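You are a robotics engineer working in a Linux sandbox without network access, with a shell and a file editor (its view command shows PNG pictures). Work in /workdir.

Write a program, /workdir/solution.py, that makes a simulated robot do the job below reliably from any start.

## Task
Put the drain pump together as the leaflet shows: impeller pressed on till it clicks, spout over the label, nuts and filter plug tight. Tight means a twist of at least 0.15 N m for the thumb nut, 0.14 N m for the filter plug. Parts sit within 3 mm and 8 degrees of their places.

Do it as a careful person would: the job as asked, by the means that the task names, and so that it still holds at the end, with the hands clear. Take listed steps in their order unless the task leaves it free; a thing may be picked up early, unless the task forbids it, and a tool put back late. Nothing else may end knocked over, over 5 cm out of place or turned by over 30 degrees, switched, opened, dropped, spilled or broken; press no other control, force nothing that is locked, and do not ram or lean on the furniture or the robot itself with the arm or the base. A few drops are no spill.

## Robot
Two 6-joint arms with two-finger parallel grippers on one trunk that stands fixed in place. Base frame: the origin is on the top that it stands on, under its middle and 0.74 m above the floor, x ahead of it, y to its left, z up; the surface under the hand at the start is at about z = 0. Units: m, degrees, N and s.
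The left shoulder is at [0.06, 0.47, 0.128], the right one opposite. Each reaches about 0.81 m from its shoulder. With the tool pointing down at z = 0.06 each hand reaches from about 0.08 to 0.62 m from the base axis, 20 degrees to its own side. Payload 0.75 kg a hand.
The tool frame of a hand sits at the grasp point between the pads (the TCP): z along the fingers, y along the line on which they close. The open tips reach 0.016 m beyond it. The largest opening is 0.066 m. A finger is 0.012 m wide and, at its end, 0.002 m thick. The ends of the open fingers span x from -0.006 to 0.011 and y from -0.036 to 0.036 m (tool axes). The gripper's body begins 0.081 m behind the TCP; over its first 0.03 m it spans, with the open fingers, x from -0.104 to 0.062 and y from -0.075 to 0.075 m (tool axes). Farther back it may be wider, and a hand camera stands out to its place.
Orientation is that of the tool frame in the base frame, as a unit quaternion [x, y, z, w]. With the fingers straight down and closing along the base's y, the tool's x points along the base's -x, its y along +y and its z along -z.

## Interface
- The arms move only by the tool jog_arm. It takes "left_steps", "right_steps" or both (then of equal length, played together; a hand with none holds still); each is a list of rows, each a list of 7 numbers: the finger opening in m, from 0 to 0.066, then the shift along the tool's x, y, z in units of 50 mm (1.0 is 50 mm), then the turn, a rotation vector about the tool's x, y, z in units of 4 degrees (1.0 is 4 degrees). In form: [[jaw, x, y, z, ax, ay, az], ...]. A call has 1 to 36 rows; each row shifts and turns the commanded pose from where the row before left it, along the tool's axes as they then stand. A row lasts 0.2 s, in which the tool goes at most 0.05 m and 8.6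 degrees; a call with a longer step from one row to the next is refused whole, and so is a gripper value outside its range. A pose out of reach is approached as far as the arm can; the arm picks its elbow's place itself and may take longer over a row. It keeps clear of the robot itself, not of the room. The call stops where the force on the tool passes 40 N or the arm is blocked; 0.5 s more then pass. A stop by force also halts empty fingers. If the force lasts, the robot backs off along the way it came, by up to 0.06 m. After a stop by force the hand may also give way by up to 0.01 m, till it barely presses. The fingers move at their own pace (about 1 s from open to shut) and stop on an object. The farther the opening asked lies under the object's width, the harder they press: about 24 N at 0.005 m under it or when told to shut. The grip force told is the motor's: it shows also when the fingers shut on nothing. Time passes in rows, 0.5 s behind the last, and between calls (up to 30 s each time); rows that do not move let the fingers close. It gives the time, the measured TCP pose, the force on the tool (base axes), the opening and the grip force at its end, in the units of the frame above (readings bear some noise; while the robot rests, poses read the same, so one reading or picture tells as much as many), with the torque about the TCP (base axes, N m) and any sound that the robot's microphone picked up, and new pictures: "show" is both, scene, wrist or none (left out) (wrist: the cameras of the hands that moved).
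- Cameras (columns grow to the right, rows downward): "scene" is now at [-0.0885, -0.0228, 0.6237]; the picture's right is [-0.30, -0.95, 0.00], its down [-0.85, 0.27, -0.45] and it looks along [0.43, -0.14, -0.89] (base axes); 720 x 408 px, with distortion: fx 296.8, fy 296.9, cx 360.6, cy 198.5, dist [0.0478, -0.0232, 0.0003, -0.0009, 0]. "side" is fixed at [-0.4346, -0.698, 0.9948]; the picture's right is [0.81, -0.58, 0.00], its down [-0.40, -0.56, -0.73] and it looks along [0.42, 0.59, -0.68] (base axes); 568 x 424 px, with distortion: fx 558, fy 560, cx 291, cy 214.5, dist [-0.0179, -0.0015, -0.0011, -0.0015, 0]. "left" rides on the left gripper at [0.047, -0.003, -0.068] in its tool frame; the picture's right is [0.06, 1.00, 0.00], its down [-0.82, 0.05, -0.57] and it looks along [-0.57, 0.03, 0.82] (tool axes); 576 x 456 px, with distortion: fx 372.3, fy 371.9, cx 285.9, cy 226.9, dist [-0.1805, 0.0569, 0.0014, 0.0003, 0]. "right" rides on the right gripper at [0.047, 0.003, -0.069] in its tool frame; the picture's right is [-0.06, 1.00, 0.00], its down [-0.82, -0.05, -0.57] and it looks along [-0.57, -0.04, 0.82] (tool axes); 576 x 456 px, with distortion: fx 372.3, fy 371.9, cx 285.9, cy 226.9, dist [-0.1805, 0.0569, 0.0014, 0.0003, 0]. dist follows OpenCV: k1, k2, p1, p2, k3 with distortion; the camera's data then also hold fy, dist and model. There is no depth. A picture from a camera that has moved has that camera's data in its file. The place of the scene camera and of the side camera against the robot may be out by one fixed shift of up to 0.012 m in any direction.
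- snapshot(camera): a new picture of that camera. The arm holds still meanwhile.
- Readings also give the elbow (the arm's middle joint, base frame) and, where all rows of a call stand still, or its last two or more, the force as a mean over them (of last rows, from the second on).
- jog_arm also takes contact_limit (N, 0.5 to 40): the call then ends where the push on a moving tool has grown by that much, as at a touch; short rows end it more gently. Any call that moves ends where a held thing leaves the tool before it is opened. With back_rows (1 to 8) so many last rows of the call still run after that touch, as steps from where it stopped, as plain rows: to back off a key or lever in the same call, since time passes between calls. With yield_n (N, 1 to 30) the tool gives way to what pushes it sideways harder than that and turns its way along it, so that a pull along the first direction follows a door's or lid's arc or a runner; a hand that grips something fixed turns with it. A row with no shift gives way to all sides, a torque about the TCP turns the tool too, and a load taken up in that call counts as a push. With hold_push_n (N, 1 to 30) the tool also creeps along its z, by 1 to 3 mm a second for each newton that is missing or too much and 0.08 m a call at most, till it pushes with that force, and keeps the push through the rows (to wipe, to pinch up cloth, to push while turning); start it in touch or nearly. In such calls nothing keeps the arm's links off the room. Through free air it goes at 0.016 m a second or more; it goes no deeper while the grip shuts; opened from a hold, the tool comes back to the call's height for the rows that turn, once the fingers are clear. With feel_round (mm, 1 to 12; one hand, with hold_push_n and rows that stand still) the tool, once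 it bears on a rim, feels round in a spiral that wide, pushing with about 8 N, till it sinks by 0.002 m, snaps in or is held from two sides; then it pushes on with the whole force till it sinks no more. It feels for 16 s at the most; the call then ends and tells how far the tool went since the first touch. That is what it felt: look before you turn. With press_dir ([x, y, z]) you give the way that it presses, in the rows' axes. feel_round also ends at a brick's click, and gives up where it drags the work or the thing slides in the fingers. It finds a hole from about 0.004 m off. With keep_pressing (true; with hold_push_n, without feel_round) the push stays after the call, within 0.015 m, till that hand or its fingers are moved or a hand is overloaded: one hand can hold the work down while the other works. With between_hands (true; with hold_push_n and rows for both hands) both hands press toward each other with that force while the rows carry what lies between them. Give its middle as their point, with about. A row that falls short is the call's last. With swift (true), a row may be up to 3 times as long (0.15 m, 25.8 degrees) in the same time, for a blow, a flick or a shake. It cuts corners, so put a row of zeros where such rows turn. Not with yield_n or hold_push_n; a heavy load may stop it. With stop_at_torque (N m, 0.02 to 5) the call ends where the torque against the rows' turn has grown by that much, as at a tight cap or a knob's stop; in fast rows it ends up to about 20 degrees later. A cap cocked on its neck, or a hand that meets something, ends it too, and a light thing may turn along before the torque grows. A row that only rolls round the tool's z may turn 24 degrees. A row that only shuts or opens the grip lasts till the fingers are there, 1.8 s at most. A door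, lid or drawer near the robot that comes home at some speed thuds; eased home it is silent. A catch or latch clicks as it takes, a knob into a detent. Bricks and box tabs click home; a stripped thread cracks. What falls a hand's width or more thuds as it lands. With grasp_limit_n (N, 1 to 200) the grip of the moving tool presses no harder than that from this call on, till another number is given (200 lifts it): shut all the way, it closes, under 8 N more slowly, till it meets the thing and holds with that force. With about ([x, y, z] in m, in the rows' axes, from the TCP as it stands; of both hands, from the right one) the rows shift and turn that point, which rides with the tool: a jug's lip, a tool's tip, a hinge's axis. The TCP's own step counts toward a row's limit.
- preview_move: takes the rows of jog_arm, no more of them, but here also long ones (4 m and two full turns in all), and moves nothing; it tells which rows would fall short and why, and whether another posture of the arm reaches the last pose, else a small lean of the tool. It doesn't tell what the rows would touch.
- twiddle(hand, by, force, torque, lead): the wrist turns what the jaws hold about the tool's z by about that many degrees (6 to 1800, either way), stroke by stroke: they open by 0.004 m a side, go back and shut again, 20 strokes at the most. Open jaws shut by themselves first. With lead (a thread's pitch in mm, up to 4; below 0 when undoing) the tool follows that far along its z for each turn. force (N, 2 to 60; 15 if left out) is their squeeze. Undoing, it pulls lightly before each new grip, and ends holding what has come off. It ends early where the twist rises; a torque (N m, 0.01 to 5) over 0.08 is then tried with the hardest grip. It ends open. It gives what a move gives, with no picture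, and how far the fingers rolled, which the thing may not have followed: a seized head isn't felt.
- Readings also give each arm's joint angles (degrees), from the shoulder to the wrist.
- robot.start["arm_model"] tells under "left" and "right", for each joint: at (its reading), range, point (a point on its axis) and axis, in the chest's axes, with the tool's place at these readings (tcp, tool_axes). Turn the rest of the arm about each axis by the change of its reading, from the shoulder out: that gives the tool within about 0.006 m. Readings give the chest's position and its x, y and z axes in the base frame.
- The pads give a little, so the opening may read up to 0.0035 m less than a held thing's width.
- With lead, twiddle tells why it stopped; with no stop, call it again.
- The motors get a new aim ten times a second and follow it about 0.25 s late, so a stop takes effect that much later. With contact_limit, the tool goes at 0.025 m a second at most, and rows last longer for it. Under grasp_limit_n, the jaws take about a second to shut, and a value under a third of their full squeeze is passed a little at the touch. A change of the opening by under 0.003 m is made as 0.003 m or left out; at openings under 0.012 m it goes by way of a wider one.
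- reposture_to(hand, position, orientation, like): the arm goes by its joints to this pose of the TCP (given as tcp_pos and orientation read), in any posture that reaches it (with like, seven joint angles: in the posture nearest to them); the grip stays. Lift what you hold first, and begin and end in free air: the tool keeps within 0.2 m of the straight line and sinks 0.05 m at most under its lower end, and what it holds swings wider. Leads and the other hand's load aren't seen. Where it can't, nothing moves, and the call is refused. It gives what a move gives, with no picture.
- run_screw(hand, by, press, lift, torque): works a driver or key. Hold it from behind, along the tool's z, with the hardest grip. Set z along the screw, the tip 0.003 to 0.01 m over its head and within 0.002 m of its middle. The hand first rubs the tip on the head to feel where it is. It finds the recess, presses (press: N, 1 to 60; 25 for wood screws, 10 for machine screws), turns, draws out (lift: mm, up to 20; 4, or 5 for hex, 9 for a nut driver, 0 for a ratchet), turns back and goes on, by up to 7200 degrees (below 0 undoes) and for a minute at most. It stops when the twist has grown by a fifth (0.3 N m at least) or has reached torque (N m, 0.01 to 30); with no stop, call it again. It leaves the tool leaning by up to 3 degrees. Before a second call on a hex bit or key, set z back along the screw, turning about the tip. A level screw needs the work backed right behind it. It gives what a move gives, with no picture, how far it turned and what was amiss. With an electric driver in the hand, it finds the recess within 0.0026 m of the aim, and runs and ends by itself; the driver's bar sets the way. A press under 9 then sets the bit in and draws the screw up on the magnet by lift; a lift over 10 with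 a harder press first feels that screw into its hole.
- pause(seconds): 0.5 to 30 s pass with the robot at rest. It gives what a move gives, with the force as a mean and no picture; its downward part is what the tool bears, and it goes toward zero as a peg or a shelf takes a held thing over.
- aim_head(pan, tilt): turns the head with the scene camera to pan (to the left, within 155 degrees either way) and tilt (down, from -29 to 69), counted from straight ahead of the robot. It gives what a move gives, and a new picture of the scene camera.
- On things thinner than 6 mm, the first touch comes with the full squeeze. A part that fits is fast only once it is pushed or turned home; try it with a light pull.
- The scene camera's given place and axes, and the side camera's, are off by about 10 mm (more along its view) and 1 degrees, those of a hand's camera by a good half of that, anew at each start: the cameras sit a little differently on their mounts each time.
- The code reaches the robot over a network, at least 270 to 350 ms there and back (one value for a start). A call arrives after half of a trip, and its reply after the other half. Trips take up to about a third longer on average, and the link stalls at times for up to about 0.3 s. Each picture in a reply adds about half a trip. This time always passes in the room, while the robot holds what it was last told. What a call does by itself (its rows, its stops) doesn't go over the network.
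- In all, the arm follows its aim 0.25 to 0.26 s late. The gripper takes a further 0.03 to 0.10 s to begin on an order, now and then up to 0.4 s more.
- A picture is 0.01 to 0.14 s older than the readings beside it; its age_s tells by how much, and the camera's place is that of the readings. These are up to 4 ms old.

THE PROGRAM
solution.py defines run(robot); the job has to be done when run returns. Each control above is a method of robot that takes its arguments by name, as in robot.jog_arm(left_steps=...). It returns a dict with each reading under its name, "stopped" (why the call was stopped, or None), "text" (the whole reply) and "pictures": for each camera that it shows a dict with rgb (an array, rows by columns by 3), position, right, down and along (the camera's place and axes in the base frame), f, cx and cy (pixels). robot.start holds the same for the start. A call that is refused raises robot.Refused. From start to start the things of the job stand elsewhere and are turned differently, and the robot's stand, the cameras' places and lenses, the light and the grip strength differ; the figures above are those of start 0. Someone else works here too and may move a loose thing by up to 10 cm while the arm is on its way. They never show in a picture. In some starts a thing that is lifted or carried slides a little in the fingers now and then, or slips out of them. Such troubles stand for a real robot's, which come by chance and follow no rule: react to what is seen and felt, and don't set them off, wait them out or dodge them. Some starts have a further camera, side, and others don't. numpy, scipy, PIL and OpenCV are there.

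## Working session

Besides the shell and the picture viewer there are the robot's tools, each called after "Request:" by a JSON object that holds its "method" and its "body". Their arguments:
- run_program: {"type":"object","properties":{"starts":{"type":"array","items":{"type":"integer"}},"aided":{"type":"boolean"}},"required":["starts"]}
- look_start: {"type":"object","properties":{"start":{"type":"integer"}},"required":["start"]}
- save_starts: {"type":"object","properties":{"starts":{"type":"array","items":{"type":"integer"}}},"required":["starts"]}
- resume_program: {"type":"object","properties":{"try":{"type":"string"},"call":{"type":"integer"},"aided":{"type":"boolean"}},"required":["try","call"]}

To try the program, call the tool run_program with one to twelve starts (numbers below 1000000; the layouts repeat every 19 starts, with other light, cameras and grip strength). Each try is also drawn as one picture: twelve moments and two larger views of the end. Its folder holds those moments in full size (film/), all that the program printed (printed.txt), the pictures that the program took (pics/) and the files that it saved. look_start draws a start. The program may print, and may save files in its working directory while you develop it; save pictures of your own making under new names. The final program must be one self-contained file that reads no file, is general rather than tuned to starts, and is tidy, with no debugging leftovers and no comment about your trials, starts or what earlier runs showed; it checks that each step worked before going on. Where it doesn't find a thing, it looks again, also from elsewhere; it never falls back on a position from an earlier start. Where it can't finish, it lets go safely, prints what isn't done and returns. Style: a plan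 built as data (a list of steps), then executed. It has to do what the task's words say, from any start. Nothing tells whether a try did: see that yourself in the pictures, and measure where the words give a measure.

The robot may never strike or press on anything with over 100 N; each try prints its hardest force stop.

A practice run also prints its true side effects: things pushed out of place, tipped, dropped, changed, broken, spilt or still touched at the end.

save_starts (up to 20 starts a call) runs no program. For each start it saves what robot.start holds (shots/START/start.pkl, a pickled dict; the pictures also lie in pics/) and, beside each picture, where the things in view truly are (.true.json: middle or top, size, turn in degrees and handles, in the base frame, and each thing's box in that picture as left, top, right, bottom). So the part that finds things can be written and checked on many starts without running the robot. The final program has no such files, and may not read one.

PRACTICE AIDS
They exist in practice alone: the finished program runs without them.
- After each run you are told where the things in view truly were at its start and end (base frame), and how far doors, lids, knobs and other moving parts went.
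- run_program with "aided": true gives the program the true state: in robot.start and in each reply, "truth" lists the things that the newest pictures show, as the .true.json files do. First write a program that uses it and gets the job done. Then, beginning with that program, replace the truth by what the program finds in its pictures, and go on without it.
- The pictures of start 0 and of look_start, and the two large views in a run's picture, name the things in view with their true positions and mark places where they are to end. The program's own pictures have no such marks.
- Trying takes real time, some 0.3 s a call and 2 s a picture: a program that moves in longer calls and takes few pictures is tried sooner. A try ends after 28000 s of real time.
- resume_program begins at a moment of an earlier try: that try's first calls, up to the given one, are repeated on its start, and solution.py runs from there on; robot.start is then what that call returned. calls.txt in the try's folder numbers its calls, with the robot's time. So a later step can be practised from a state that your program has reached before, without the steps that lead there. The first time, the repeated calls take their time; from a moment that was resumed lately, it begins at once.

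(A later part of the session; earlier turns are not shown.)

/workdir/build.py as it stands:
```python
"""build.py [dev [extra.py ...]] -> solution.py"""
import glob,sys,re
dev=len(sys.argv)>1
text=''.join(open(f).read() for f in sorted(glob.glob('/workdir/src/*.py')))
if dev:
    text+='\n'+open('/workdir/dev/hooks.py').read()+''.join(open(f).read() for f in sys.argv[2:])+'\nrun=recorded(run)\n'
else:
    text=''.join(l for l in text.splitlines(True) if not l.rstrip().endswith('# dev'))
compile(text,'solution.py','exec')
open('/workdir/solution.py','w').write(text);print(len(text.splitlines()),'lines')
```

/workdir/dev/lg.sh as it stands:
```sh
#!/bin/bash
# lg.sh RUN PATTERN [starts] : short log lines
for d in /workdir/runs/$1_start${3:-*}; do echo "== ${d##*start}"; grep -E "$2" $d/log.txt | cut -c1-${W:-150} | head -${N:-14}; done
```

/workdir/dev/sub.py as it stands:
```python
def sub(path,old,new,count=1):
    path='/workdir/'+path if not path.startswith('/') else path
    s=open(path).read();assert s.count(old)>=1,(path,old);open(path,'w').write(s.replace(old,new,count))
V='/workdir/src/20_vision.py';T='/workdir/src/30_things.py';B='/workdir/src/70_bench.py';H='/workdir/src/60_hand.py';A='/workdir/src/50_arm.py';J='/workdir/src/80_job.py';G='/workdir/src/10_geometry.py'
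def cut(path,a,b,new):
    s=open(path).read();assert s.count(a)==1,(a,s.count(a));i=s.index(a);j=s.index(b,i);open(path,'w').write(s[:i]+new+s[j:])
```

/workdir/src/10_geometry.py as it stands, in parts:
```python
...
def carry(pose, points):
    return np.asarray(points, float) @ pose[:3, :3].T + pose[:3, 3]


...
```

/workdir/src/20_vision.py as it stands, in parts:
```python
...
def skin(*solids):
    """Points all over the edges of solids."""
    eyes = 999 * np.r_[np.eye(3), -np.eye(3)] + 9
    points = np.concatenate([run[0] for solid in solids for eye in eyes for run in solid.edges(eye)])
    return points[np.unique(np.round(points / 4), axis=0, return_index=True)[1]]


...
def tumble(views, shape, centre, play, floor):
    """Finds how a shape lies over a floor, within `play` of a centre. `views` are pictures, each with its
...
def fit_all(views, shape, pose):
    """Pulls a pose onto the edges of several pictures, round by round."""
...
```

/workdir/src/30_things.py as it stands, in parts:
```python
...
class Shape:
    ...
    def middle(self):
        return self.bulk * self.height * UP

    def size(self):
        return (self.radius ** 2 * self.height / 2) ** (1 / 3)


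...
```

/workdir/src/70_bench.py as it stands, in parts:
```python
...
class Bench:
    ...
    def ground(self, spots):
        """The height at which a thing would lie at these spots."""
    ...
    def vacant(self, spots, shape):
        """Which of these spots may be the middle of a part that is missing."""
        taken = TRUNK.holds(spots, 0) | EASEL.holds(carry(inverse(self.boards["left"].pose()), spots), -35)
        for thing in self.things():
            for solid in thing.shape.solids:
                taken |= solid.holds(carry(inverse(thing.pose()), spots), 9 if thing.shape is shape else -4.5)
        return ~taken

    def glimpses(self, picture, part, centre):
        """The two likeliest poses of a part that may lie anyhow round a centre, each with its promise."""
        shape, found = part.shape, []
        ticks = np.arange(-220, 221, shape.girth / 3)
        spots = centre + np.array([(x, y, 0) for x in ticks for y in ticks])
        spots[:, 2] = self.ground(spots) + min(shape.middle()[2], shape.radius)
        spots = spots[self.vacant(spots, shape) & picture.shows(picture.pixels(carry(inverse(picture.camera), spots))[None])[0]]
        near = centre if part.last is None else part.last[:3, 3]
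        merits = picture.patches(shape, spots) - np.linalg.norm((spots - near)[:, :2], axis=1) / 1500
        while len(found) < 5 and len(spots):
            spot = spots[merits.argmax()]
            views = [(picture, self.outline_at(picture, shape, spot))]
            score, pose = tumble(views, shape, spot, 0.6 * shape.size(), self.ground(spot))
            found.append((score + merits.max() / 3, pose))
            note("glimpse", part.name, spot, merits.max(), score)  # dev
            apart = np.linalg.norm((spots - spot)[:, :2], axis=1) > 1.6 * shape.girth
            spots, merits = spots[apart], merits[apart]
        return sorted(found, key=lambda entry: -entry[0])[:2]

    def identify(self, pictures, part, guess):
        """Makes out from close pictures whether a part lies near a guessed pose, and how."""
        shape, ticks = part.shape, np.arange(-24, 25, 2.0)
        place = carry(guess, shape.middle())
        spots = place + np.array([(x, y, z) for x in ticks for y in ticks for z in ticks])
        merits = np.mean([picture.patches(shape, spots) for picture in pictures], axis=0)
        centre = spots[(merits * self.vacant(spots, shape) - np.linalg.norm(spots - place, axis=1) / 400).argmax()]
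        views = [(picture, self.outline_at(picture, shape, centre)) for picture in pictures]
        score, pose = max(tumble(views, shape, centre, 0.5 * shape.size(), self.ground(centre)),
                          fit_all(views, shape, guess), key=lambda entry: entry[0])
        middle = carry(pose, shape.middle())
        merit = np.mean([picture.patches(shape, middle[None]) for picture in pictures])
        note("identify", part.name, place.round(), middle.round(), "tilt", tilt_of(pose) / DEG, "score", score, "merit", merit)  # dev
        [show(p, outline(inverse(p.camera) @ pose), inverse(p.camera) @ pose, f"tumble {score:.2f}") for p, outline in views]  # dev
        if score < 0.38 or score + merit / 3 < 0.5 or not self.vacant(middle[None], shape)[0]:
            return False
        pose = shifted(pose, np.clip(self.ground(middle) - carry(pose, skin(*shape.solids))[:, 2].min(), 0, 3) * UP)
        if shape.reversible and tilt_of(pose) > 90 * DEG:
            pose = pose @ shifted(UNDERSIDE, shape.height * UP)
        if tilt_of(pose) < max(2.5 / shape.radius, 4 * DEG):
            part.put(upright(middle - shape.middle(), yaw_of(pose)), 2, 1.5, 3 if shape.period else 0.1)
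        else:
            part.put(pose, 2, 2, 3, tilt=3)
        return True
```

```bash
cd /workdir; cp -r src bak/src_042; cat > /tmp/p.py <<'EOF'
exec(open('/workdir/dev/sub.py').read())
sub(B,'''    def glimpses(self, picture, part, centre):''','''    def could_lie(self, shape, pose):
        """Whether a pose is one of a loose part: not sunk into the ground, nor in the place of another thing."""
        points = carry(pose, skin(*shape.solids))
        return np.mean(points[:, 2] < self.ground(points) - 5) < 0.12 and self.vacant(carry(pose, [shape.middle()]), shape)[0]

    def glimpses(self, picture, part, centre):''')
sub(B,'''found.append((score + merits.max() / 3, pose))''','''found.append((score + merits.max() / 3 - 0.25 * (not self.could_lie(shape, pose)), pose))''')
sub(B,'''        score, pose = max(tumble(views, shape, centre, 0.5 * shape.size(), self.ground(centre)),
                          fit_all(views, shape, guess), key=lambda entry: entry[0])''','''        score, pose = max(tumble(views, shape, centre, 0.5 * shape.size(), self.ground(centre)), fit_all(views, shape, guess),
                          key=lambda entry: entry[0] + self.could_lie(shape, entry[1]))''')
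sub(B,'''or not self.vacant(middle[None], shape)[0]:''','''or not self.could_lie(shape, pose):''')
EOF
python3 /tmp/p.py; python3 build.py dev; N=30 W=170 bash dev/lg.sh 042 'DROP|RESULT|TROUBLE|identify' 3;  N=30 W=170 bash dev/lg.sh 042 'DROP|RESULT|TROUBLE|identify' 45
```

```text
2153 lines
== 3
[53] DROP rotor from [269.11  81.48 122.21] [([314.0, 109.0, 10.0], 90)]
[72] identify rotor [292.  97.   9.] [285. 101.  -6.] tilt 93.76 score 0.37 merit 0.95
[84] identify rotor [236.  23.  54.] [236.  30.  50.] tilt 92.78 score 0.50 merit 1.05
[88] TROUBLE pick the rotor is not where it was
[107] identify rotor [227.  36.  67.] [240.  30.  48.] tilt 109.68 score 0.42 merit 0.86
[111] TROUBLE pick the rotor is not where it was
[130] identify rotor [288.  96.   8.] [296.  99.  10.] tilt 95.52 score 0.47 merit 0.17
[182] identify rotor [272. 236.  21.] [271. 236.  15.] tilt 93.19 score 0.41 merit 0.61
[247] RESULT rotor True [([272.0, 231.0, 73.0], 0)] 524 s
[357] DROP left nut from [200.54  50.73 119.26] [([237.0, -200.0, 19.0], 0), ([206.0, 65.0, 64.0], 0)]
[376] identify left nut [202.  59.  62.] [201.  60.  64.] tilt 0.51 score 0.63 merit 0.57
[403] RESULT left nut True [([237.0, -200.0, 19.0], 0), ([205.0, 65.0, 95.0], 0)] 82 s
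== 45
[47] DROP gasket from [239.02 167.92 120.25] [([239.0, 138.0, 21.0], 12)]
[66] identify gasket [250. 141.  18.] [248. 140.  20.] tilt 11.63 score 0.75 merit 0.20
[99] TROUBLE pick the left arm cannot reach a pose
[141] RESULT gasket True [([180.0, 179.0, 46.0], 0)] 206 s
[198] DROP filter plug from [191.71 -37.3  147.87] [([65.0, 22.0, 19.0], 73)]
[219] identify filter plug [73. 29. 18.] [74. 29. 20.] tilt 73.23 score 0.66 merit 0.67
[276] RESULT filter plug True [([206.0, -169.0, 65.0], 0)] 234 s
```

Request:
{"method": "run_program", "body": {"starts": [47,48,49,50,51,52,53,54,55,56,57,58], "aided": true}}

```text
start 47: the program ran to its end; ended at 2237 s after 1279 calls; force stops 0; side effects: none; picture: runs/043_start47/film.png
truly, at the start (base frame, m): pump motor middle [0.134, 0.025, 0.044], turned -106.0 degrees; rotor middle [0.18, 0.2, 0.041], turned -90.0 degrees; bearing plate middle [0.08, 0.31, 0.018], turned -90.0 degrees; shaft seal middle [0.08, 0.25, 0.016], turned -90.0 degrees; gasket ring middle [0.18, 0.295, 0.022], turned -90.0 degrees; pump housing middle [0.177, -0.22, 0.044], turned -90.0 degrees; impeller middle [0.08, 0.19, 0.018], turned -90.0 degrees; thumb nut middle [0.075, -0.2, 0.019], turned 0.0 degrees; thumb nut middle [0.075, -0.255, 0.019], turned 0.0 degrees; filter plug middle [0.08, -0.135, 0.036], turned 0.0 degrees; pump leaflet middle [0.365, 0.345, 0.133], turned -86.0 degrees; rotor board middle [0.13, 0.25, 0.012], turned -90.0 degrees; housing board middle [0.13, -0.19, 0.021], turned -90.0 degrees
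truly, at the end (base frame, m): pump motor middle [0.136, 0.024, 0.044], turned -108.0 degrees; rotor middle [0.136, 0.023, 0.056], turned -108.0 degrees; bearing plate middle [0.136, 0.023, 0.063], turned -83.0 degrees; shaft seal middle [0.135, 0.023, 0.074], turned -108.0 degrees; gasket ring middle [0.136, 0.024, 0.059], turned 164.0 degrees; pump housing middle [0.124, 0.028, 0.095], turned -108.0 degrees; impeller middle [0.136, 0.023, 0.085], turned -152.0 degrees; thumb nut middle [0.15, 0.068, 0.076], turned -160.0 degrees; thumb nut middle [0.121, -0.021, 0.076], turned 75.0 degrees; filter plug middle [0.135, 0.025, 0.123], turned 16.0 degrees; pump leaflet middle [0.365, 0.345, 0.133], turned -86.0 degrees; rotor board middle [0.13, 0.25, 0.012], turned -90.0 degrees; housing board middle [0.13, -0.19, 0.021], turned -90.0 degrees
The pump is put together.

start 48: the program ran to its end; ended at 2624 s after 1079 calls; force stops 0; side effects: none; picture: runs/043_start48/film.png
truly, at the start (base frame, m): pump motor middle [0.134, 0.02, 0.044], turned -107.0 degrees; rotor middle [0.18, 0.2, 0.041], turned -90.0 degrees; bearing plate middle [0.08, 0.31, 0.018], turned -90.0 degrees; shaft seal middle [0.08, 0.25, 0.016], turned -90.0 degrees; gasket ring middle [0.18, 0.295, 0.022], turned -90.0 degrees; pump housing middle [0.176, -0.219, 0.044], turned -92.0 degrees; impeller middle [0.08, 0.19, 0.018], turned -90.0 degrees; thumb nut middle [0.075, -0.195, 0.019], turned -2.0 degrees; thumb nut middle [0.073, -0.25, 0.019], turned -2.0 degrees; filter plug middle [0.082, -0.13, 0.036], turned -2.0 degrees; pump leaflet middle [0.381, 0.369, 0.133], turned -92.0 degrees; rotor board middle [0.13, 0.25, 0.012], turned -90.0 degrees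; housing board middle [0.13, -0.187, 0.021], turned -92.0 degrees
truly, at the end (base frame, m): pump motor middle [0.134, 0.02, 0.044], turned -107.0 degrees; rotor middle [0.135, 0.02, 0.056], turned -106.0 degrees; bearing plate middle [0.08, 0.31, 0.018], turned -90.0 degrees; shaft seal middle [0.08, 0.25, 0.016], turned -90.0 degrees; gasket ring middle [0.18, 0.295, 0.022], turned -90.0 degrees; pump housing middle [0.142, -0.113, 0.044], turned 99.0 degrees; impeller middle [0.08, 0.19, 0.018], turned -90.0 degrees; thumb nut middle [0.069, -0.187, 0.019], turned -1.0 degrees; thumb nut middle [0.068, -0.242, 0.019], turned -1.0 degrees; filter plug middle [0.074, -0.122, 0.036], turned -2.0 degrees; pump leaflet middle [0.381, 0.369, 0.133], turned -92.0 degrees; rotor board middle [0.13, 0.25, 0.012], turned -90.0 degrees; housing board middle [0.124, -0.178, 0.021], turned -92.0 degrees
put the rotor in: the rotor is not at its place
put the rotor in: the rotor is not where it was
put the rotor in: the rotor is not where it was
put the rotor in: the rotor is not where it was
put the rotor in: the rotor is not where it was
put the rotor in: the rotor is not where it was
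put the rotor in: the rotor is not where it was
put the rotor in: the rotor is not where it was
Not done: put the rotor in; put the bearing plate on; push the seal on; press the impeller on till it clicks; lay the gasket on; put the housing on, its spout over the label; run the right nut down; run the left nut down; tighten the left nut; tighten the right nut; go over the left nut again; screw the filter plug in; tighten the filter plug

start 49: the program ran to its end; ended at 2052 s after 1192 calls; force stops 0; side effects: none; picture: runs/043_start49/film.png
truly, at the start (base frame, m): pump motor middle [0.14, 0.019, 0.044], turned -100.0 degrees; rotor middle [0.18, 0.2, 0.041], turned -90.0 degrees; bearing plate middle [0.08, 0.31, 0.018], turned -90.0 degrees; shaft seal middle [0.08, 0.25, 0.016], turned -90.0 degrees; gasket ring middle [0.18, 0.295, 0.022], turned -90.0 degrees; pump housing middle [0.177, -0.22, 0.044], turned -90.0 degrees; impeller middle [0.08, 0.19, 0.018], turned -90.0 degrees; thumb nut middle [0.075, -0.2, 0.019], turned 0.0 degrees; thumb nut middle [0.075, -0.255, 0.019], turned 0.0 degrees; filter plug middle [0.08, -0.135, 0.036], turned 0.0 degrees; pump leaflet middle [0.395, 0.349, 0.133], turned -90.0 degrees; rotor board middle [0.13, 0.25, 0.012], turned -90.0 degrees; housing board middle [0.13, -0.19, 0.021], turned -90.0 degrees
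truly, at the end (base frame, m): pump motor middle [0.14, 0.018, 0.044], turned -103.0 degrees; rotor middle [0.139, 0.018, 0.056], turned -106.0 degrees; bearing plate middle [0.139, 0.018, 0.063], turned -76.0 degrees; shaft seal middle [0.139, 0.019, 0.074], turned -107.0 degrees; gasket ring middle [0.14, 0.019, 0.059], turned 168.0 degrees; pump housing middle [0.13, 0.022, 0.095], turned -104.0 degrees; impeller middle [0.139, 0.018, 0.085], turned -152.0 degrees; thumb nut middle [0.129, -0.028, 0.076], turned 131.0 degrees; thumb nut middle [0.15, 0.064, 0.076], turned -158.0 degrees; filter plug middle [0.14, 0.019, 0.123], turned 33.0 degrees; pump leaflet middle [0.395, 0.349, 0.133], turned -90.0 degrees; rotor board middle [0.13, 0.25, 0.012], turned -90.0 degrees; housing board middle [0.13, -0.19, 0.021], turned -90.0 degrees
The pump is put together.

start 50: the program ran to its end; ended at 2092 s after 1189 calls; force stops 0; side effects: none; picture: runs/043_start50/film.png
truly, at the start (base frame, m): pump motor middle [0.14, 0.038, 0.044], turned -71.0 degrees; rotor middle [0.18, 0.2, 0.041], turned -90.0 degrees; bearing plate middle [0.08, 0.31, 0.018], turned -90.0 degrees; shaft seal middle [0.08, 0.25, 0.016], turned -90.0 degrees; gasket ring middle [0.18, 0.295, 0.022], turned -90.0 degrees; pump housing middle [0.196, -0.212, 0.044], turned -88.0 degrees; impeller middle [0.08, 0.19, 0.018], turned -90.0 degrees; thumb nut middle [0.094, -0.196, 0.019], turned 2.0 degrees; thumb nut middle [0.096, -0.251, 0.019], turned 2.0 degrees; filter plug middle [0.096, -0.131, 0.036], turned 2.0 degrees; pump leaflet middle [0.366, 0.359, 0.133], turned -84.0 degrees; rotor board middle [0.13, 0.25, 0.012], turned -90.0 degrees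; housing board middle [0.148, -0.184, 0.021], turned -88.0 degrees
truly, at the end (base frame, m): pump motor middle [0.141, 0.039, 0.044], turned -72.0 degrees; rotor middle [0.141, 0.038, 0.056], turned -72.0 degrees; bearing plate middle [0.141, 0.038, 0.063], turned -26.0 degrees; shaft seal middle [0.141, 0.039, 0.074], turned -73.0 degrees; gasket ring middle [0.14, 0.038, 0.059], turned -159.0 degrees; pump housing middle [0.129, 0.036, 0.095], turned -72.0 degrees; impeller middle [0.141, 0.038, 0.085], turned -118.0 degrees; thumb nut middle [0.155, -0.006, 0.076], turned 68.0 degrees; thumb nut middle [0.126, 0.084, 0.076], turned -55.0 degrees; filter plug middle [0.14, 0.04, 0.123], turned 65.0 degrees; pump leaflet middle [0.366, 0.359, 0.133], turned -84.0 degrees; rotor board middle [0.13, 0.25, 0.012], turned -90.0 degrees; housing board middle [0.148, -0.184, 0.021], turned -88.0 degrees
run the left nut down: the left nut is not where it was
The pump is put together.

start 51: the program ran to its end; ended at 2036 s after 1195 calls; force stops 0; side effects: none; picture: runs/043_start51/film.png
truly, at the start (base frame, m): pump motor middle [0.137, 0.047, 0.044], turned -80.0 degrees; rotor middle [0.18, 0.2, 0.041], turned -90.0 degrees; bearing plate middle [0.08, 0.31, 0.018], turned -90.0 degrees; shaft seal middle [0.08, 0.25, 0.016], turned -90.0 degrees; gasket ring middle [0.18, 0.295, 0.022], turned -90.0 degrees; pump housing middle [0.177, -0.22, 0.044], turned -90.0 degrees; impeller middle [0.08, 0.19, 0.018], turned -90.0 degrees; thumb nut middle [0.075, -0.2, 0.019], turned 0.0 degrees; thumb nut middle [0.075, -0.255, 0.019], turned 0.0 degrees; filter plug middle [0.08, -0.135, 0.036], turned 0.0 degrees; pump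 leaflet middle [0.386, 0.355, 0.133], turned -91.0 degrees; rotor board middle [0.13, 0.25, 0.012], turned -90.0 degrees; housing board middle [0.13, -0.19, 0.021], turned -90.0 degrees
truly, at the end (base frame, m): pump motor middle [0.138, 0.047, 0.044], turned -82.0 degrees; rotor middle [0.138, 0.047, 0.056], turned -80.0 degrees; bearing plate middle [0.139, 0.048, 0.063], turned -86.0 degrees; shaft seal middle [0.138, 0.047, 0.074], turned -80.0 degrees; gasket ring middle [0.138, 0.048, 0.059], turned -172.0 degrees; pump housing middle [0.126, 0.047, 0.095], turned -82.0 degrees; impeller middle [0.138, 0.047, 0.085], turned -125.0 degrees; thumb nut middle [0.144, 0.001, 0.076], turned 62.0 degrees; thumb nut middle [0.131, 0.094, 0.076], turned -154.0 degrees; filter plug middle [0.137, 0.048, 0.123], turned 52.0 degrees; pump leaflet middle [0.386, 0.355, 0.133], turned -91.0 degrees; rotor board middle [0.13, 0.25, 0.012], turned -90.0 degrees; housing board middle [0.13, -0.19, 0.021], turned -90.0 degrees
put the bearing plate on: the bearing plate is not where it was
The pump is put together.

start 52: the program ran to its end; ended at 2175 s after 1244 calls; force stops 0; side effects: none; picture: runs/043_start52/film.png
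truly, at the start (base frame, m): pump motor middle [0.123, 0.048, 0.044], turned -92.0 degrees; rotor middle [0.18, 0.2, 0.041], turned -90.0 degrees; bearing plate middle [0.08, 0.31, 0.018], turned -90.0 degrees; shaft seal middle [0.08, 0.25, 0.016], turned -90.0 degrees; gasket ring middle [0.18, 0.295, 0.022], turned -90.0 degrees; pump housing middle [0.187, -0.231, 0.044], turned -95.0 degrees; impeller middle [0.08, 0.19, 0.018], turned -90.0 degrees; thumb nut middle [0.087, -0.203, 0.019], turned -5.0 degrees; thumb nut middle [0.083, -0.258, 0.019], turned -5.0 degrees; filter plug middle [0.098, -0.139, 0.036], turned -5.0 degrees; pump leaflet middle [0.36, 0.323, 0.133], turned -89.0 degrees; rotor board middle [0.13, 0.25, 0.012], turned -90.0 degrees; housing board middle [0.143, -0.197, 0.021], turned -95.0 degrees
truly, at the end (base frame, m): pump motor middle [0.121, 0.048, 0.044], turned -97.0 degrees; rotor middle [0.122, 0.047, 0.056], turned -104.0 degrees; bearing plate middle [0.121, 0.048, 0.063], turned -74.0 degrees; shaft seal middle [0.121, 0.048, 0.074], turned -98.0 degrees; gasket ring middle [0.121, 0.049, 0.059], turned 172.0 degrees; pump housing middle [0.111, 0.049, 0.095], turned -97.0 degrees; impeller middle [0.122, 0.047, 0.085], turned -144.0 degrees; thumb nut middle [0.127, 0.094, 0.076], turned 156.0 degrees; thumb nut middle [0.116, 0.001, 0.077], turned 109.0 degrees; filter plug middle [0.122, 0.048, 0.123], turned 38.0 degrees; pump leaflet middle [0.36, 0.323, 0.133], turned -89.0 degrees; rotor board middle [0.13, 0.25, 0.012], turned -90.0 degrees; housing board middle [0.143, -0.198, 0.021], turned -95.0 degrees
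put the housing on, its spout over the label: the housing has slipped out of the fingers
The pump is put together.

start 53: the program ran to its end; ended at 2266 s after 1314 calls; force stops 0; side effects: none; picture: runs/043_start53/film.png
truly, at the start (base frame, m): pump motor middle [0.14, 0.045, 0.044], turned -79.0 degrees; rotor middle [0.18, 0.2, 0.041], turned -90.0 degrees; bearing plate middle [0.08, 0.31, 0.018], turned -90.0 degrees; shaft seal middle [0.08, 0.25, 0.016], turned -90.0 degrees; gasket ring middle [0.18, 0.295, 0.022], turned -90.0 degrees; pump housing middle [0.18, -0.215, 0.044], turned -93.0 degrees; impeller middle [0.08, 0.19, 0.018], turned -90.0 degrees; thumb nut middle [0.079, -0.19, 0.019], turned -3.0 degrees; thumb nut middle [0.077, -0.245, 0.019], turned -3.0 degrees; filter plug middle [0.088, -0.126, 0.036], turned -3.0 degrees; pump leaflet middle [0.357, 0.338, 0.133], turned -86.0 degrees; housing board middle [0.135, -0.183, 0.021], turned -93.0 degrees; rotor board middle [0.13, 0.25, 0.012], turned -90.0 degrees
truly, at the end (base frame, m): pump motor middle [0.141, 0.044, 0.044], turned -79.0 degrees; rotor middle [0.14, 0.045, 0.056], turned -79.0 degrees; bearing plate middle [0.14, 0.045, 0.063], turned -38.0 degrees; shaft seal middle [0.14, 0.045, 0.074], turned -79.0 degrees; gasket ring middle [0.14, 0.046, 0.059], turned -169.0 degrees; pump housing middle [0.13, 0.044, 0.095], turned -80.0 degrees; impeller middle [0.14, 0.045, 0.085], turned -125.0 degrees; thumb nut middle [0.149, -0.002, 0.077], turned 67.0 degrees; thumb nut middle [0.132, 0.091, 0.076], turned -135.0 degrees; filter plug middle [0.141, 0.046, 0.123], turned 42.0 degrees; pump leaflet middle [0.357, 0.338, 0.133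], turned -86.0 degrees; rotor board middle [0.13, 0.25, 0.012], turned -90.0 degrees; housing board middle [0.135, -0.183, 0.021], turned -93.0 degrees
The pump is put together.

start 54: the program ran to its end; ended at 2795 s after 1650 calls; force stops 0; side effects: none; picture: runs/043_start54/film.png
truly, at the start (base frame, m): pump motor middle [0.195, -0.018, 0.044], turned -83.0 degrees; rotor middle [0.218, 0.139, 0.041], turned -92.0 degrees; bearing plate middle [0.122, 0.253, 0.018], turned -92.0 degrees; shaft seal middle [0.12, 0.193, 0.016], turned -92.0 degrees; gasket ring middle [0.222, 0.234, 0.022], turned -92.0 degrees; pump housing middle [0.227, -0.27, 0.044], turned -90.0 degrees; impeller middle [0.118, 0.133, 0.018], turned -92.0 degrees; thumb nut middle [0.125, -0.25, 0.019], turned 0.0 degrees; thumb nut middle [0.125, -0.305, 0.019], turned 0.0 degrees; filter plug middle [0.13, -0.185, 0.036], turned 0.0 degrees; pump leaflet middle [0.391, 0.33, 0.133], turned -88.0 degrees; housing board middle [0.18, -0.24, 0.021], turned -90.0 degrees; rotor board middle [0.17, 0.191, 0.012], turned -92.0 degrees
truly, at the end (base frame, m): pump motor middle [0.195, -0.018, 0.044], turned -83.0 degrees; rotor middle [0.196, -0.018, 0.056], turned -84.0 degrees; bearing plate middle [0.196, -0.018, 0.063], turned -84.0 degrees; shaft seal middle [0.195, -0.018, 0.074], turned -79.0 degrees; gasket ring middle [0.195, -0.017, 0.059], turned -173.0 degrees; pump housing middle [0.184, -0.019, 0.095], turned -83.0 degrees; impeller middle [0.196, -0.018, 0.085], turned -35.0 degrees; thumb nut middle [0.201, -0.064, 0.077], turned -71.0 degrees; thumb nut middle [0.299, 0.005, 0.008], turned 37.0 degrees; filter plug middle [0.13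, -0.185, 0.036], turned 0.0 degrees; housing board middle [0.18, -0.24, 0.021], turned -90.0 degrees; rotor board middle [0.17, 0.191, 0.012], turned -92.0 degrees; pump leaflet middle [0.391, 0.33, 0.133], turned -88.0 degrees
press the impeller on till it clicks: the impeller is not where it was
run the left nut down: the left nut is out of reach
run the left nut down: the left nut does not stand up
run the left nut down: the left nut has slipped out of the fingers
run the left nut down: the left nut has slipped out of the fingers
run the left nut down: the left nut does not stand up
run the left nut down: the left arm cannot reach a pose
run the left nut down: the left arm cannot reach a pose
run the left nut down: the left arm cannot reach a pose
Not done: run the left nut down; tighten the left nut; tighten the right nut; go over the left nut again; screw the filter plug in; tighten the filter plug
take the hand clear: the left arm cannot reach a pose
take the hand clear: the left arm cannot reach a pose
take the hand clear: the left arm cannot reach a pose
take the hand clear: the left arm cannot reach a pose
take the hand clear: the left arm cannot reach a pose
take the hand clear: the left arm cannot reach a pose
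take the hand clear: the left arm cannot reach a pose
take the hand clear: the left arm cannot reach a pose

start 55: the program ran to its end; ended at 2276 s after 933 calls; force stops 0; side effects: none; picture: runs/043_start55/film.png
truly, at the start (base frame, m): pump motor middle [0.226, 0.037, 0.044], turned -102.0 degrees; rotor middle [0.33, 0.2, 0.041], turned -90.0 degrees; bearing plate middle [0.23, 0.31, 0.018], turned -90.0 degrees; shaft seal middle [0.23, 0.25, 0.016], turned -90.0 degrees; gasket ring middle [0.33, 0.295, 0.022], turned -90.0 degrees; pump housing middle [0.33, -0.213, 0.044], turned -92.0 degrees; impeller middle [0.23, 0.19, 0.018], turned -90.0 degrees; thumb nut middle [0.229, -0.19, 0.019], turned -2.0 degrees; thumb nut middle [0.227, -0.245, 0.019], turned -2.0 degrees; filter plug middle [0.236, -0.125, 0.036], turned -2.0 degrees; pump leaflet middle [0.504, 0.401, 0.133], turned -89.0 degrees; housing board middle [0.284, -0.182, 0.021], turned -92.0 degrees; rotor board middle [0.28, 0.25, 0.012], turned -90.0 degrees
truly, at the end (base frame, m): pump motor middle [0.226, 0.037, 0.044], turned -102.0 degrees; rotor middle [0.226, 0.037, 0.056], turned -102.0 degrees; bearing plate middle [0.23, 0.31, 0.018], turned -90.0 degrees; shaft seal middle [0.23, 0.25, 0.016], turned -90.0 degrees; gasket ring middle [0.33, 0.295, 0.022], turned -90.0 degrees; pump housing middle [0.331, -0.213, 0.044], turned -92.0 degrees; impeller middle [0.285, 0.216, 0.018], turned -85.0 degrees; thumb nut middle [0.229, -0.19, 0.019], turned -2.0 degrees; thumb nut middle [0.227, -0.245, 0.019], turned -2.0 degrees; filter plug middle [0.236, -0.125, 0.036], turned -2.0 degrees; rotor board middle [0.28, 0.25, 0.012], turned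 -90.0 degrees; housing board middle [0.284, -0.182, 0.021], turned -92.0 degrees; pump leaflet middle [0.504, 0.401, 0.133], turned -89.0 degrees
put the rotor in: the rotor is not at its place
put the rotor in: the left arm cannot reach a pose
put the rotor in: the rotor is not where it was
put the rotor in: the rotor is not where it was
put the rotor in: the rotor is not where it was
put the rotor in: the rotor is not where it was
put the rotor in: the rotor is not where it was
put the rotor in: the rotor is not where it was
Not done: put the rotor in; put the bearing plate on; push the seal on; press the impeller on till it clicks; lay the gasket on; put the housing on, its spout over the label; run the right nut down; run the left nut down; tighten the left nut; tighten the right nut; go over the left nut again; screw the filter plug in; tighten the filter plug

start 56: the program ran to its end; ended at 3021 s after 1583 calls; force stops 0; side effects: none; picture: runs/043_start56/film.png
truly, at the start (base frame, m): pump motor middle [0.142, 0.051, 0.044], turned -89.0 degrees; rotor middle [0.174, 0.198, 0.041], turned -93.0 degrees; bearing plate middle [0.079, 0.312, 0.018], turned -93.0 degrees; shaft seal middle [0.076, 0.252, 0.016], turned -93.0 degrees; gasket ring middle [0.178, 0.293, 0.022], turned -93.0 degrees; pump housing middle [0.187, -0.223, 0.044], turned -100.0 degrees; impeller middle [0.073, 0.192, 0.018], turned -93.0 degrees; thumb nut middle [0.09, -0.185, 0.019], turned -10.0 degrees; thumb nut middle [0.08, -0.239, 0.019], turned -10.0 degrees; filter plug middle [0.107, -0.122, 0.036], turned -10.0 degrees; pump leaflet middle [0.348, 0.345, 0.133], turned -89.0 degrees; housing board middle [0.146, -0.185, 0.021], turned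 -100.0 degrees; rotor board middle [0.126, 0.25, 0.012], turned -93.0 degrees
truly, at the end (base frame, m): pump motor middle [0.142, 0.052, 0.044], turned -90.0 degrees; rotor middle [0.142, 0.051, 0.056], turned -96.0 degrees; bearing plate middle [0.142, 0.051, 0.063], turned -67.0 degrees; shaft seal middle [0.141, 0.051, 0.074], turned -96.0 degrees; gasket ring middle [0.141, 0.052, 0.059], turned -179.0 degrees; pump housing middle [0.13, 0.052, 0.095], turned -90.0 degrees; impeller middle [0.142, 0.051, 0.085], turned -140.0 degrees; thumb nut middle [0.142, 0.099, 0.076], turned 121.0 degrees; thumb nut middle [0.142, 0.005, 0.077], turned 115.0 degrees; filter plug middle [0.141, 0.052, 0.123], turned 45.0 degrees; pump leaflet middle [0.348, 0.345, 0.133], turned -89.0 degrees; rotor board middle [0.126, 0.25, 0.012], turned -93.0 degrees; housing board middle [0.146, -0.186, 0.021], turned -100.0 degrees
run the left nut down: the left nut is not where it was
run the left nut down: the left nut is not where it was
The pump is put together.

start 57: the program ran to its end; ended at 2436 s after 1375 calls; force stops 0; side effects: none; picture: runs/043_start57/film.png
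truly, at the start (base frame, m): pump motor middle [0.19, -0.032, 0.044], turned -101.0 degrees; rotor middle [0.23, 0.15, 0.041], turned -90.0 degrees; bearing plate middle [0.13, 0.26, 0.018], turned -90.0 degrees; shaft seal middle [0.13, 0.2, 0.016], turned -90.0 degrees; gasket ring middle [0.23, 0.245, 0.022], turned -90.0 degrees; pump housing middle [0.227, -0.27, 0.044], turned -90.0 degrees; impeller middle [0.13, 0.14, 0.018], turned -90.0 degrees; thumb nut middle [0.125, -0.25, 0.019], turned 0.0 degrees; thumb nut middle [0.125, -0.305, 0.019], turned 0.0 degrees; filter plug middle [0.13, -0.185, 0.036], turned 0.0 degrees; pump leaflet middle [0.403, 0.309, 0.133], turned -89.0 degrees; rotor board middle [0.18, 0.2, 0.012], turned -90.0 degrees; housing board middle [0.18, -0.24, 0.021], turned -90.0 degrees
truly, at the end (base frame, m): pump motor middle [0.19, -0.034, 0.044], turned -103.0 degrees; rotor middle [0.19, -0.033, 0.056], turned -105.0 degrees; bearing plate middle [0.19, -0.033, 0.063], turned -104.0 degrees; shaft seal middle [0.19, -0.033, 0.074], turned -106.0 degrees; gasket ring middle [0.19, -0.035, 0.059], turned 169.0 degrees; pump housing middle [0.179, -0.031, 0.095], turned -104.0 degrees; impeller middle [0.19, -0.033, 0.085], turned -151.0 degrees; thumb nut middle [0.18, -0.08, 0.077], turned 25.0 degrees; thumb nut middle [0.201, 0.012, 0.076], turned -169.0 degrees; filter plug middle [0.19, -0.034, 0.123], turned 32.0 degrees; pump leaflet middle [0.403, 0.309, 0.133], turned -89.0 degrees; housing board middle [0.18, -0.24, 0.021], turned -90.0 degrees; rotor board middle [0.18, 0.2, 0.012], turned -90.0 degrees
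run the right nut down: the right nut has slipped out of the fingers
run the right nut down: the right nut has slipped out of the fingers
The pump is put together.

start 58: the program ran to its end; ended at 2346 s after 1389 calls; force stops 0; side effects: none; picture: runs/043_start58/film.png
truly, at the start (base frame, m): pump motor middle [0.127, 0.025, 0.044], turned -101.0 degrees; rotor middle [0.18, 0.2, 0.041], turned -90.0 degrees; bearing plate middle [0.08, 0.31, 0.018], turned -90.0 degrees; shaft seal middle [0.08, 0.25, 0.016], turned -90.0 degrees; gasket ring middle [0.18, 0.295, 0.022], turned -90.0 degrees; pump housing middle [0.188, -0.223, 0.044], turned -92.0 degrees; impeller middle [0.08, 0.19, 0.018], turned -90.0 degrees; thumb nut middle [0.087, -0.199, 0.019], turned -2.0 degrees; thumb nut middle [0.085, -0.254, 0.019], turned -2.0 degrees; filter plug middle [0.094, -0.134, 0.036], turned -2.0 degrees; pump leaflet middle [0.387, 0.336, 0.133], turned -93.0 degrees; rotor board middle [0.13, 0.25, 0.012], turned -90.0 degrees; housing board middle [0.142, -0.191, 0.021], turned -92.0 degrees
truly, at the end (base frame, m): pump motor middle [0.128, 0.026, 0.044], turned -104.0 degrees; rotor middle [0.128, 0.025, 0.056], turned -121.0 degrees; bearing plate middle [0.128, 0.025, 0.063], turned -103.0 degrees; shaft seal middle [0.128, 0.025, 0.074], turned -102.0 degrees; gasket ring middle [0.128, 0.026, 0.059], turned 168.0 degrees; pump housing middle [0.116, 0.03, 0.095], turned -104.0 degrees; impeller middle [0.128, 0.025, 0.085], turned -145.0 degrees; thumb nut middle [0.117, -0.02, 0.076], turned 79.0 degrees; thumb nut middle [0.139, 0.071, 0.076], turned -178.0 degrees; filter plug middle [0.127, 0.027, 0.123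], turned 17.0 degrees; pump leaflet middle [0.387, 0.336, 0.133], turned -93.0 degrees; rotor board middle [0.13, 0.25, 0.012], turned -90.0 degrees; housing board middle [0.142, -0.191, 0.021], turned -92.0 degrees
put the rotor in: the rotor has slipped out of the fingers
The pump is put together.
```

```bash
cd /workdir; for s in 48 55; do N=22 W=200 bash dev/lg.sh 043 'TROUBLE|placed|askew|identify|lower|enter' $s; done; for d in runs/043_start*; do echo -n "${d##*start}: "; grep -E 'askew rotor' $d/log.txt | awk '{printf "%s/%s ", $5,$7}'; grep -E 'placed rotor' $d/log.txt | head -1 | cut -c1-80; done
```

```text
== 48
[66] enter load [ 0.15  0.57 49.14] tilt [ 0.05 -0.1 ] F [0.5, -0.8, 1.8] w 6.70 TRUE rel [1. 0.] z [ 49. 109.] yaw -107.0 tilt 0
[67] lower 0 load [-0.2  -0.06 32.84] tilt [ 0.1  -0.08] F [0.6, 0.0, 0.1] w 6.70 TRUE rel [1. 0.] z [33. 93.] yaw -107.0 tilt 0
[68] lower 0 load [-0.13  0.12 25.93] tilt [ 0.01 -0.06] F [0.7, 1.3, 8.5] w 6.70 TRUE rel [1. 0.] z [26. 86.] yaw -107.0 tilt 0
[74] askew rotor q 0.69 seen 1.00
[74] placed rotor [-0.29  0.01  2.22 -0.15 -1.23 -0.  ] TRUE rel [1. 0.] z [26. 86.] yaw -107.0 tilt 0
[77] askew rotor q 0.65 seen 1.00
[77] placed rotor [-0.14  0.64  2.56 -0.95 -1.16  0.  ] TRUE rel [1. 0.] z [26. 86.] yaw -107.0 tilt 0
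[77] TROUBLE put the rotor in the rotor is not at its place
[83] askew rotor q 0.67 seen 1.00
[83] placed rotor [-0.32  0.08  2.22 -0.03 -1.26  0.  ] TRUE rel [1. 0.] z [26. 86.] yaw -107.0 tilt 0
[86] askew rotor q 0.62 seen 1.00
[86] placed rotor [-0.22  0.6   2.51 -0.86 -1.09 -0.  ] TRUE rel [1. 0.] z [26. 86.] yaw -107.0 tilt 0
[105] identify rotor [67.  7.  5.] [60.  6.  3.] tilt 86.25 score 0.28 merit 0.15
[117] identify rotor [181. 190.  24.] [180. 197.  28.] tilt 35.32 score 0.21 merit 0.73
[145] identify rotor [115.  28.  62.] [120.  23.  71.] tilt 79.81 score 0.32 merit -0.22
[161] identify rotor [ 19. 252.  19.] [ 29. 254.  22.] tilt 101.21 score 0.15 merit 0.35
[169] identify rotor [  77. -128.   17.] [  65. -117.   44.] tilt 63.64 score 0.42 merit 0.25
[173] TROUBLE put the rotor in the rotor is not where it was
[207] identify rotor [  71. -135.   19.] [  77. -140.   27.] tilt 54.32 score 0.50 merit 0.00
[219] identify rotor [ 138. -224.   23.] [ 136. -227.   27.] tilt 30.99 score 0.36 merit 0.63
[235] identify rotor [  20. -242.   13.] [  21. -270.    7.] tilt 91.82 score 0.32 merit 0.85
[255] identify rotor [  21. -187.   17.] [  33. -191.   15.] tilt 61.83 score 0.22 merit -0.03
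== 55
[58] enter load [ 0.11 -0.29 50.73] tilt [ 0.16 -0.06] F [0.9, -0.7, 2.1] w 6.50 TRUE rel [1. 0.] z [ 51. 111.] yaw -102.0 tilt 0
[59] lower 0 load [ 0.17 -0.79 34.18] tilt [ 0.15 -0.04] F [0.3, -0.4, 1.5] w 6.50 TRUE rel [ 1. -1.] z [35. 94.] yaw -102.0 tilt 0
[60] lower 0 load [ 0.03 -0.33 25.83] tilt [-0.15 -0.14] F [0.9, -0.3, 2.1] w 6.50 TRUE rel [0. 0.] z [26. 86.] yaw -102.0 tilt 0
[66] askew rotor q 0.70 seen 1.00
[66] placed rotor [-0.81 -0.04  3.05  0.08 -1.45 -0.  ] TRUE rel [0. 0.] z [26. 86.] yaw -102.0 tilt 0
[69] askew rotor q 0.66 seen 1.00
[69] placed rotor [-0.48  0.76  3.4  -0.79 -1.64  0.  ] TRUE rel [0. 0.] z [26. 86.] yaw -102.0 tilt 0
[69] TROUBLE put the rotor in the rotor is not at its place
[75] askew rotor q 0.68 seen 1.00
[75] placed rotor [-0.94  0.03  3.87  0.17 -1.82  0.  ] TRUE rel [0. 0.] z [26. 86.] yaw -102.0 tilt 0
[78] askew rotor q 0.66 seen 1.00
[78] placed rotor [-0.47  0.76  3.68 -0.72 -1.74 -0.  ] TRUE rel [0. 0.] z [26. 86.] yaw -102.0 tilt 0
[98] identify rotor [321. 194.  19.] [319. 201.  24.] tilt 43.01 score 0.26 merit 0.31
[110] identify rotor [173. -98.   7.] [171. -99.   8.] tilt 95.63 score 0.31 merit 0.35
[126] identify rotor [217.  36.  73.] [217.  34.  68.] tilt 22.81 score 0.32 merit 0.23
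[146] identify rotor [201.  58.  22.] [194.  44.  46.] tilt 50.30 score 0.48 merit 0.25
[158] identify rotor [191.  25.  25.] [188.  27.  10.] tilt 100.80 score 0.46 merit 0.52
[174] identify rotor [258.  71.  71.] [235.  38.  76.] tilt 60.55 score 0.40 merit 0.64
[175] TROUBLE put the rotor in the left arm cannot reach a pose
[181] askew rotor q 0.72 seen 1.00
[181] placed rotor [-0.77 -0.08  4.59  0.46 -1.34  0.  ] TRUE rel [0. 0.] z [26. 86.] yaw -102.0 tilt 0
[184] askew rotor q 0.63 seen 1.00
47: 0.78/1.00 [84] placed rotor [-0.02 -0.34  0.05  0.02  0.14  0.  ] TRUE rel [ 1. -1.] z [26
48: 0.69/1.00 0.65/1.00 0.67/1.00 0.62/1.00 [74] placed rotor [-0.29  0.01  2.22 -0.15 -1.23 -0.  ] TRUE rel [1. 0.] z [26. 
49: 0.72/1.00 [72] placed rotor [-0.6  -0.11  0.9  -0.01 -0.51  0.  ] TRUE rel [0. 0.] z [26. 
50: 0.67/1.00 [78] placed rotor [-0.33 -0.25  1.69  0.   -0.94 -0.  ] TRUE rel [0. 1.] z [26. 
51: 0.73/1.00 [72] placed rotor [-0.7  -0.21  0.15  0.09  0.05 -0.  ] TRUE rel [ 0. -1.] z [26
52: 0.71/1.00 [70] placed rotor [-0.81 -0.15  1.55  0.05 -0.63  0.  ] TRUE rel [0. 0.] z [26. 
53: 0.73/1.00 [68] placed rotor [-0.51 -0.74  1.22  0.08 -0.34  0.  ] TRUE rel [ 1. -1.] z [26
54: 0.71/1.00 [66] placed rotor [-0.39  0.7   0.34 -0.24 -0.12 -0.  ] TRUE rel [0. 1.] z [26. 
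55: 0.70/1.00 0.66/1.00 0.68/1.00 0.66/1.00 0.72/1.00 0.63/1.00 [66] placed rotor [-0.81 -0.04  3.05  0.08 -1.45 -0.  ] TRUE rel [0. 0.] z [26. 
56: 0.72/1.00 [78] placed rotor [-0.37  0.37  0.94 -0.21 -0.14 -0.  ] TRUE rel [1. 1.] z [26. 
57: 0.73/1.00 [80] placed rotor [-0.58 -0.43  1.08  0.46 -0.54  0.  ] TRUE rel [0. 0.] z [26. 
58: 0.69/1.00 [112] placed rotor [-0.72  0.23  0.43 -0.03 -0.03  0.  ] TRUE rel [0. 0.] z [26.
```

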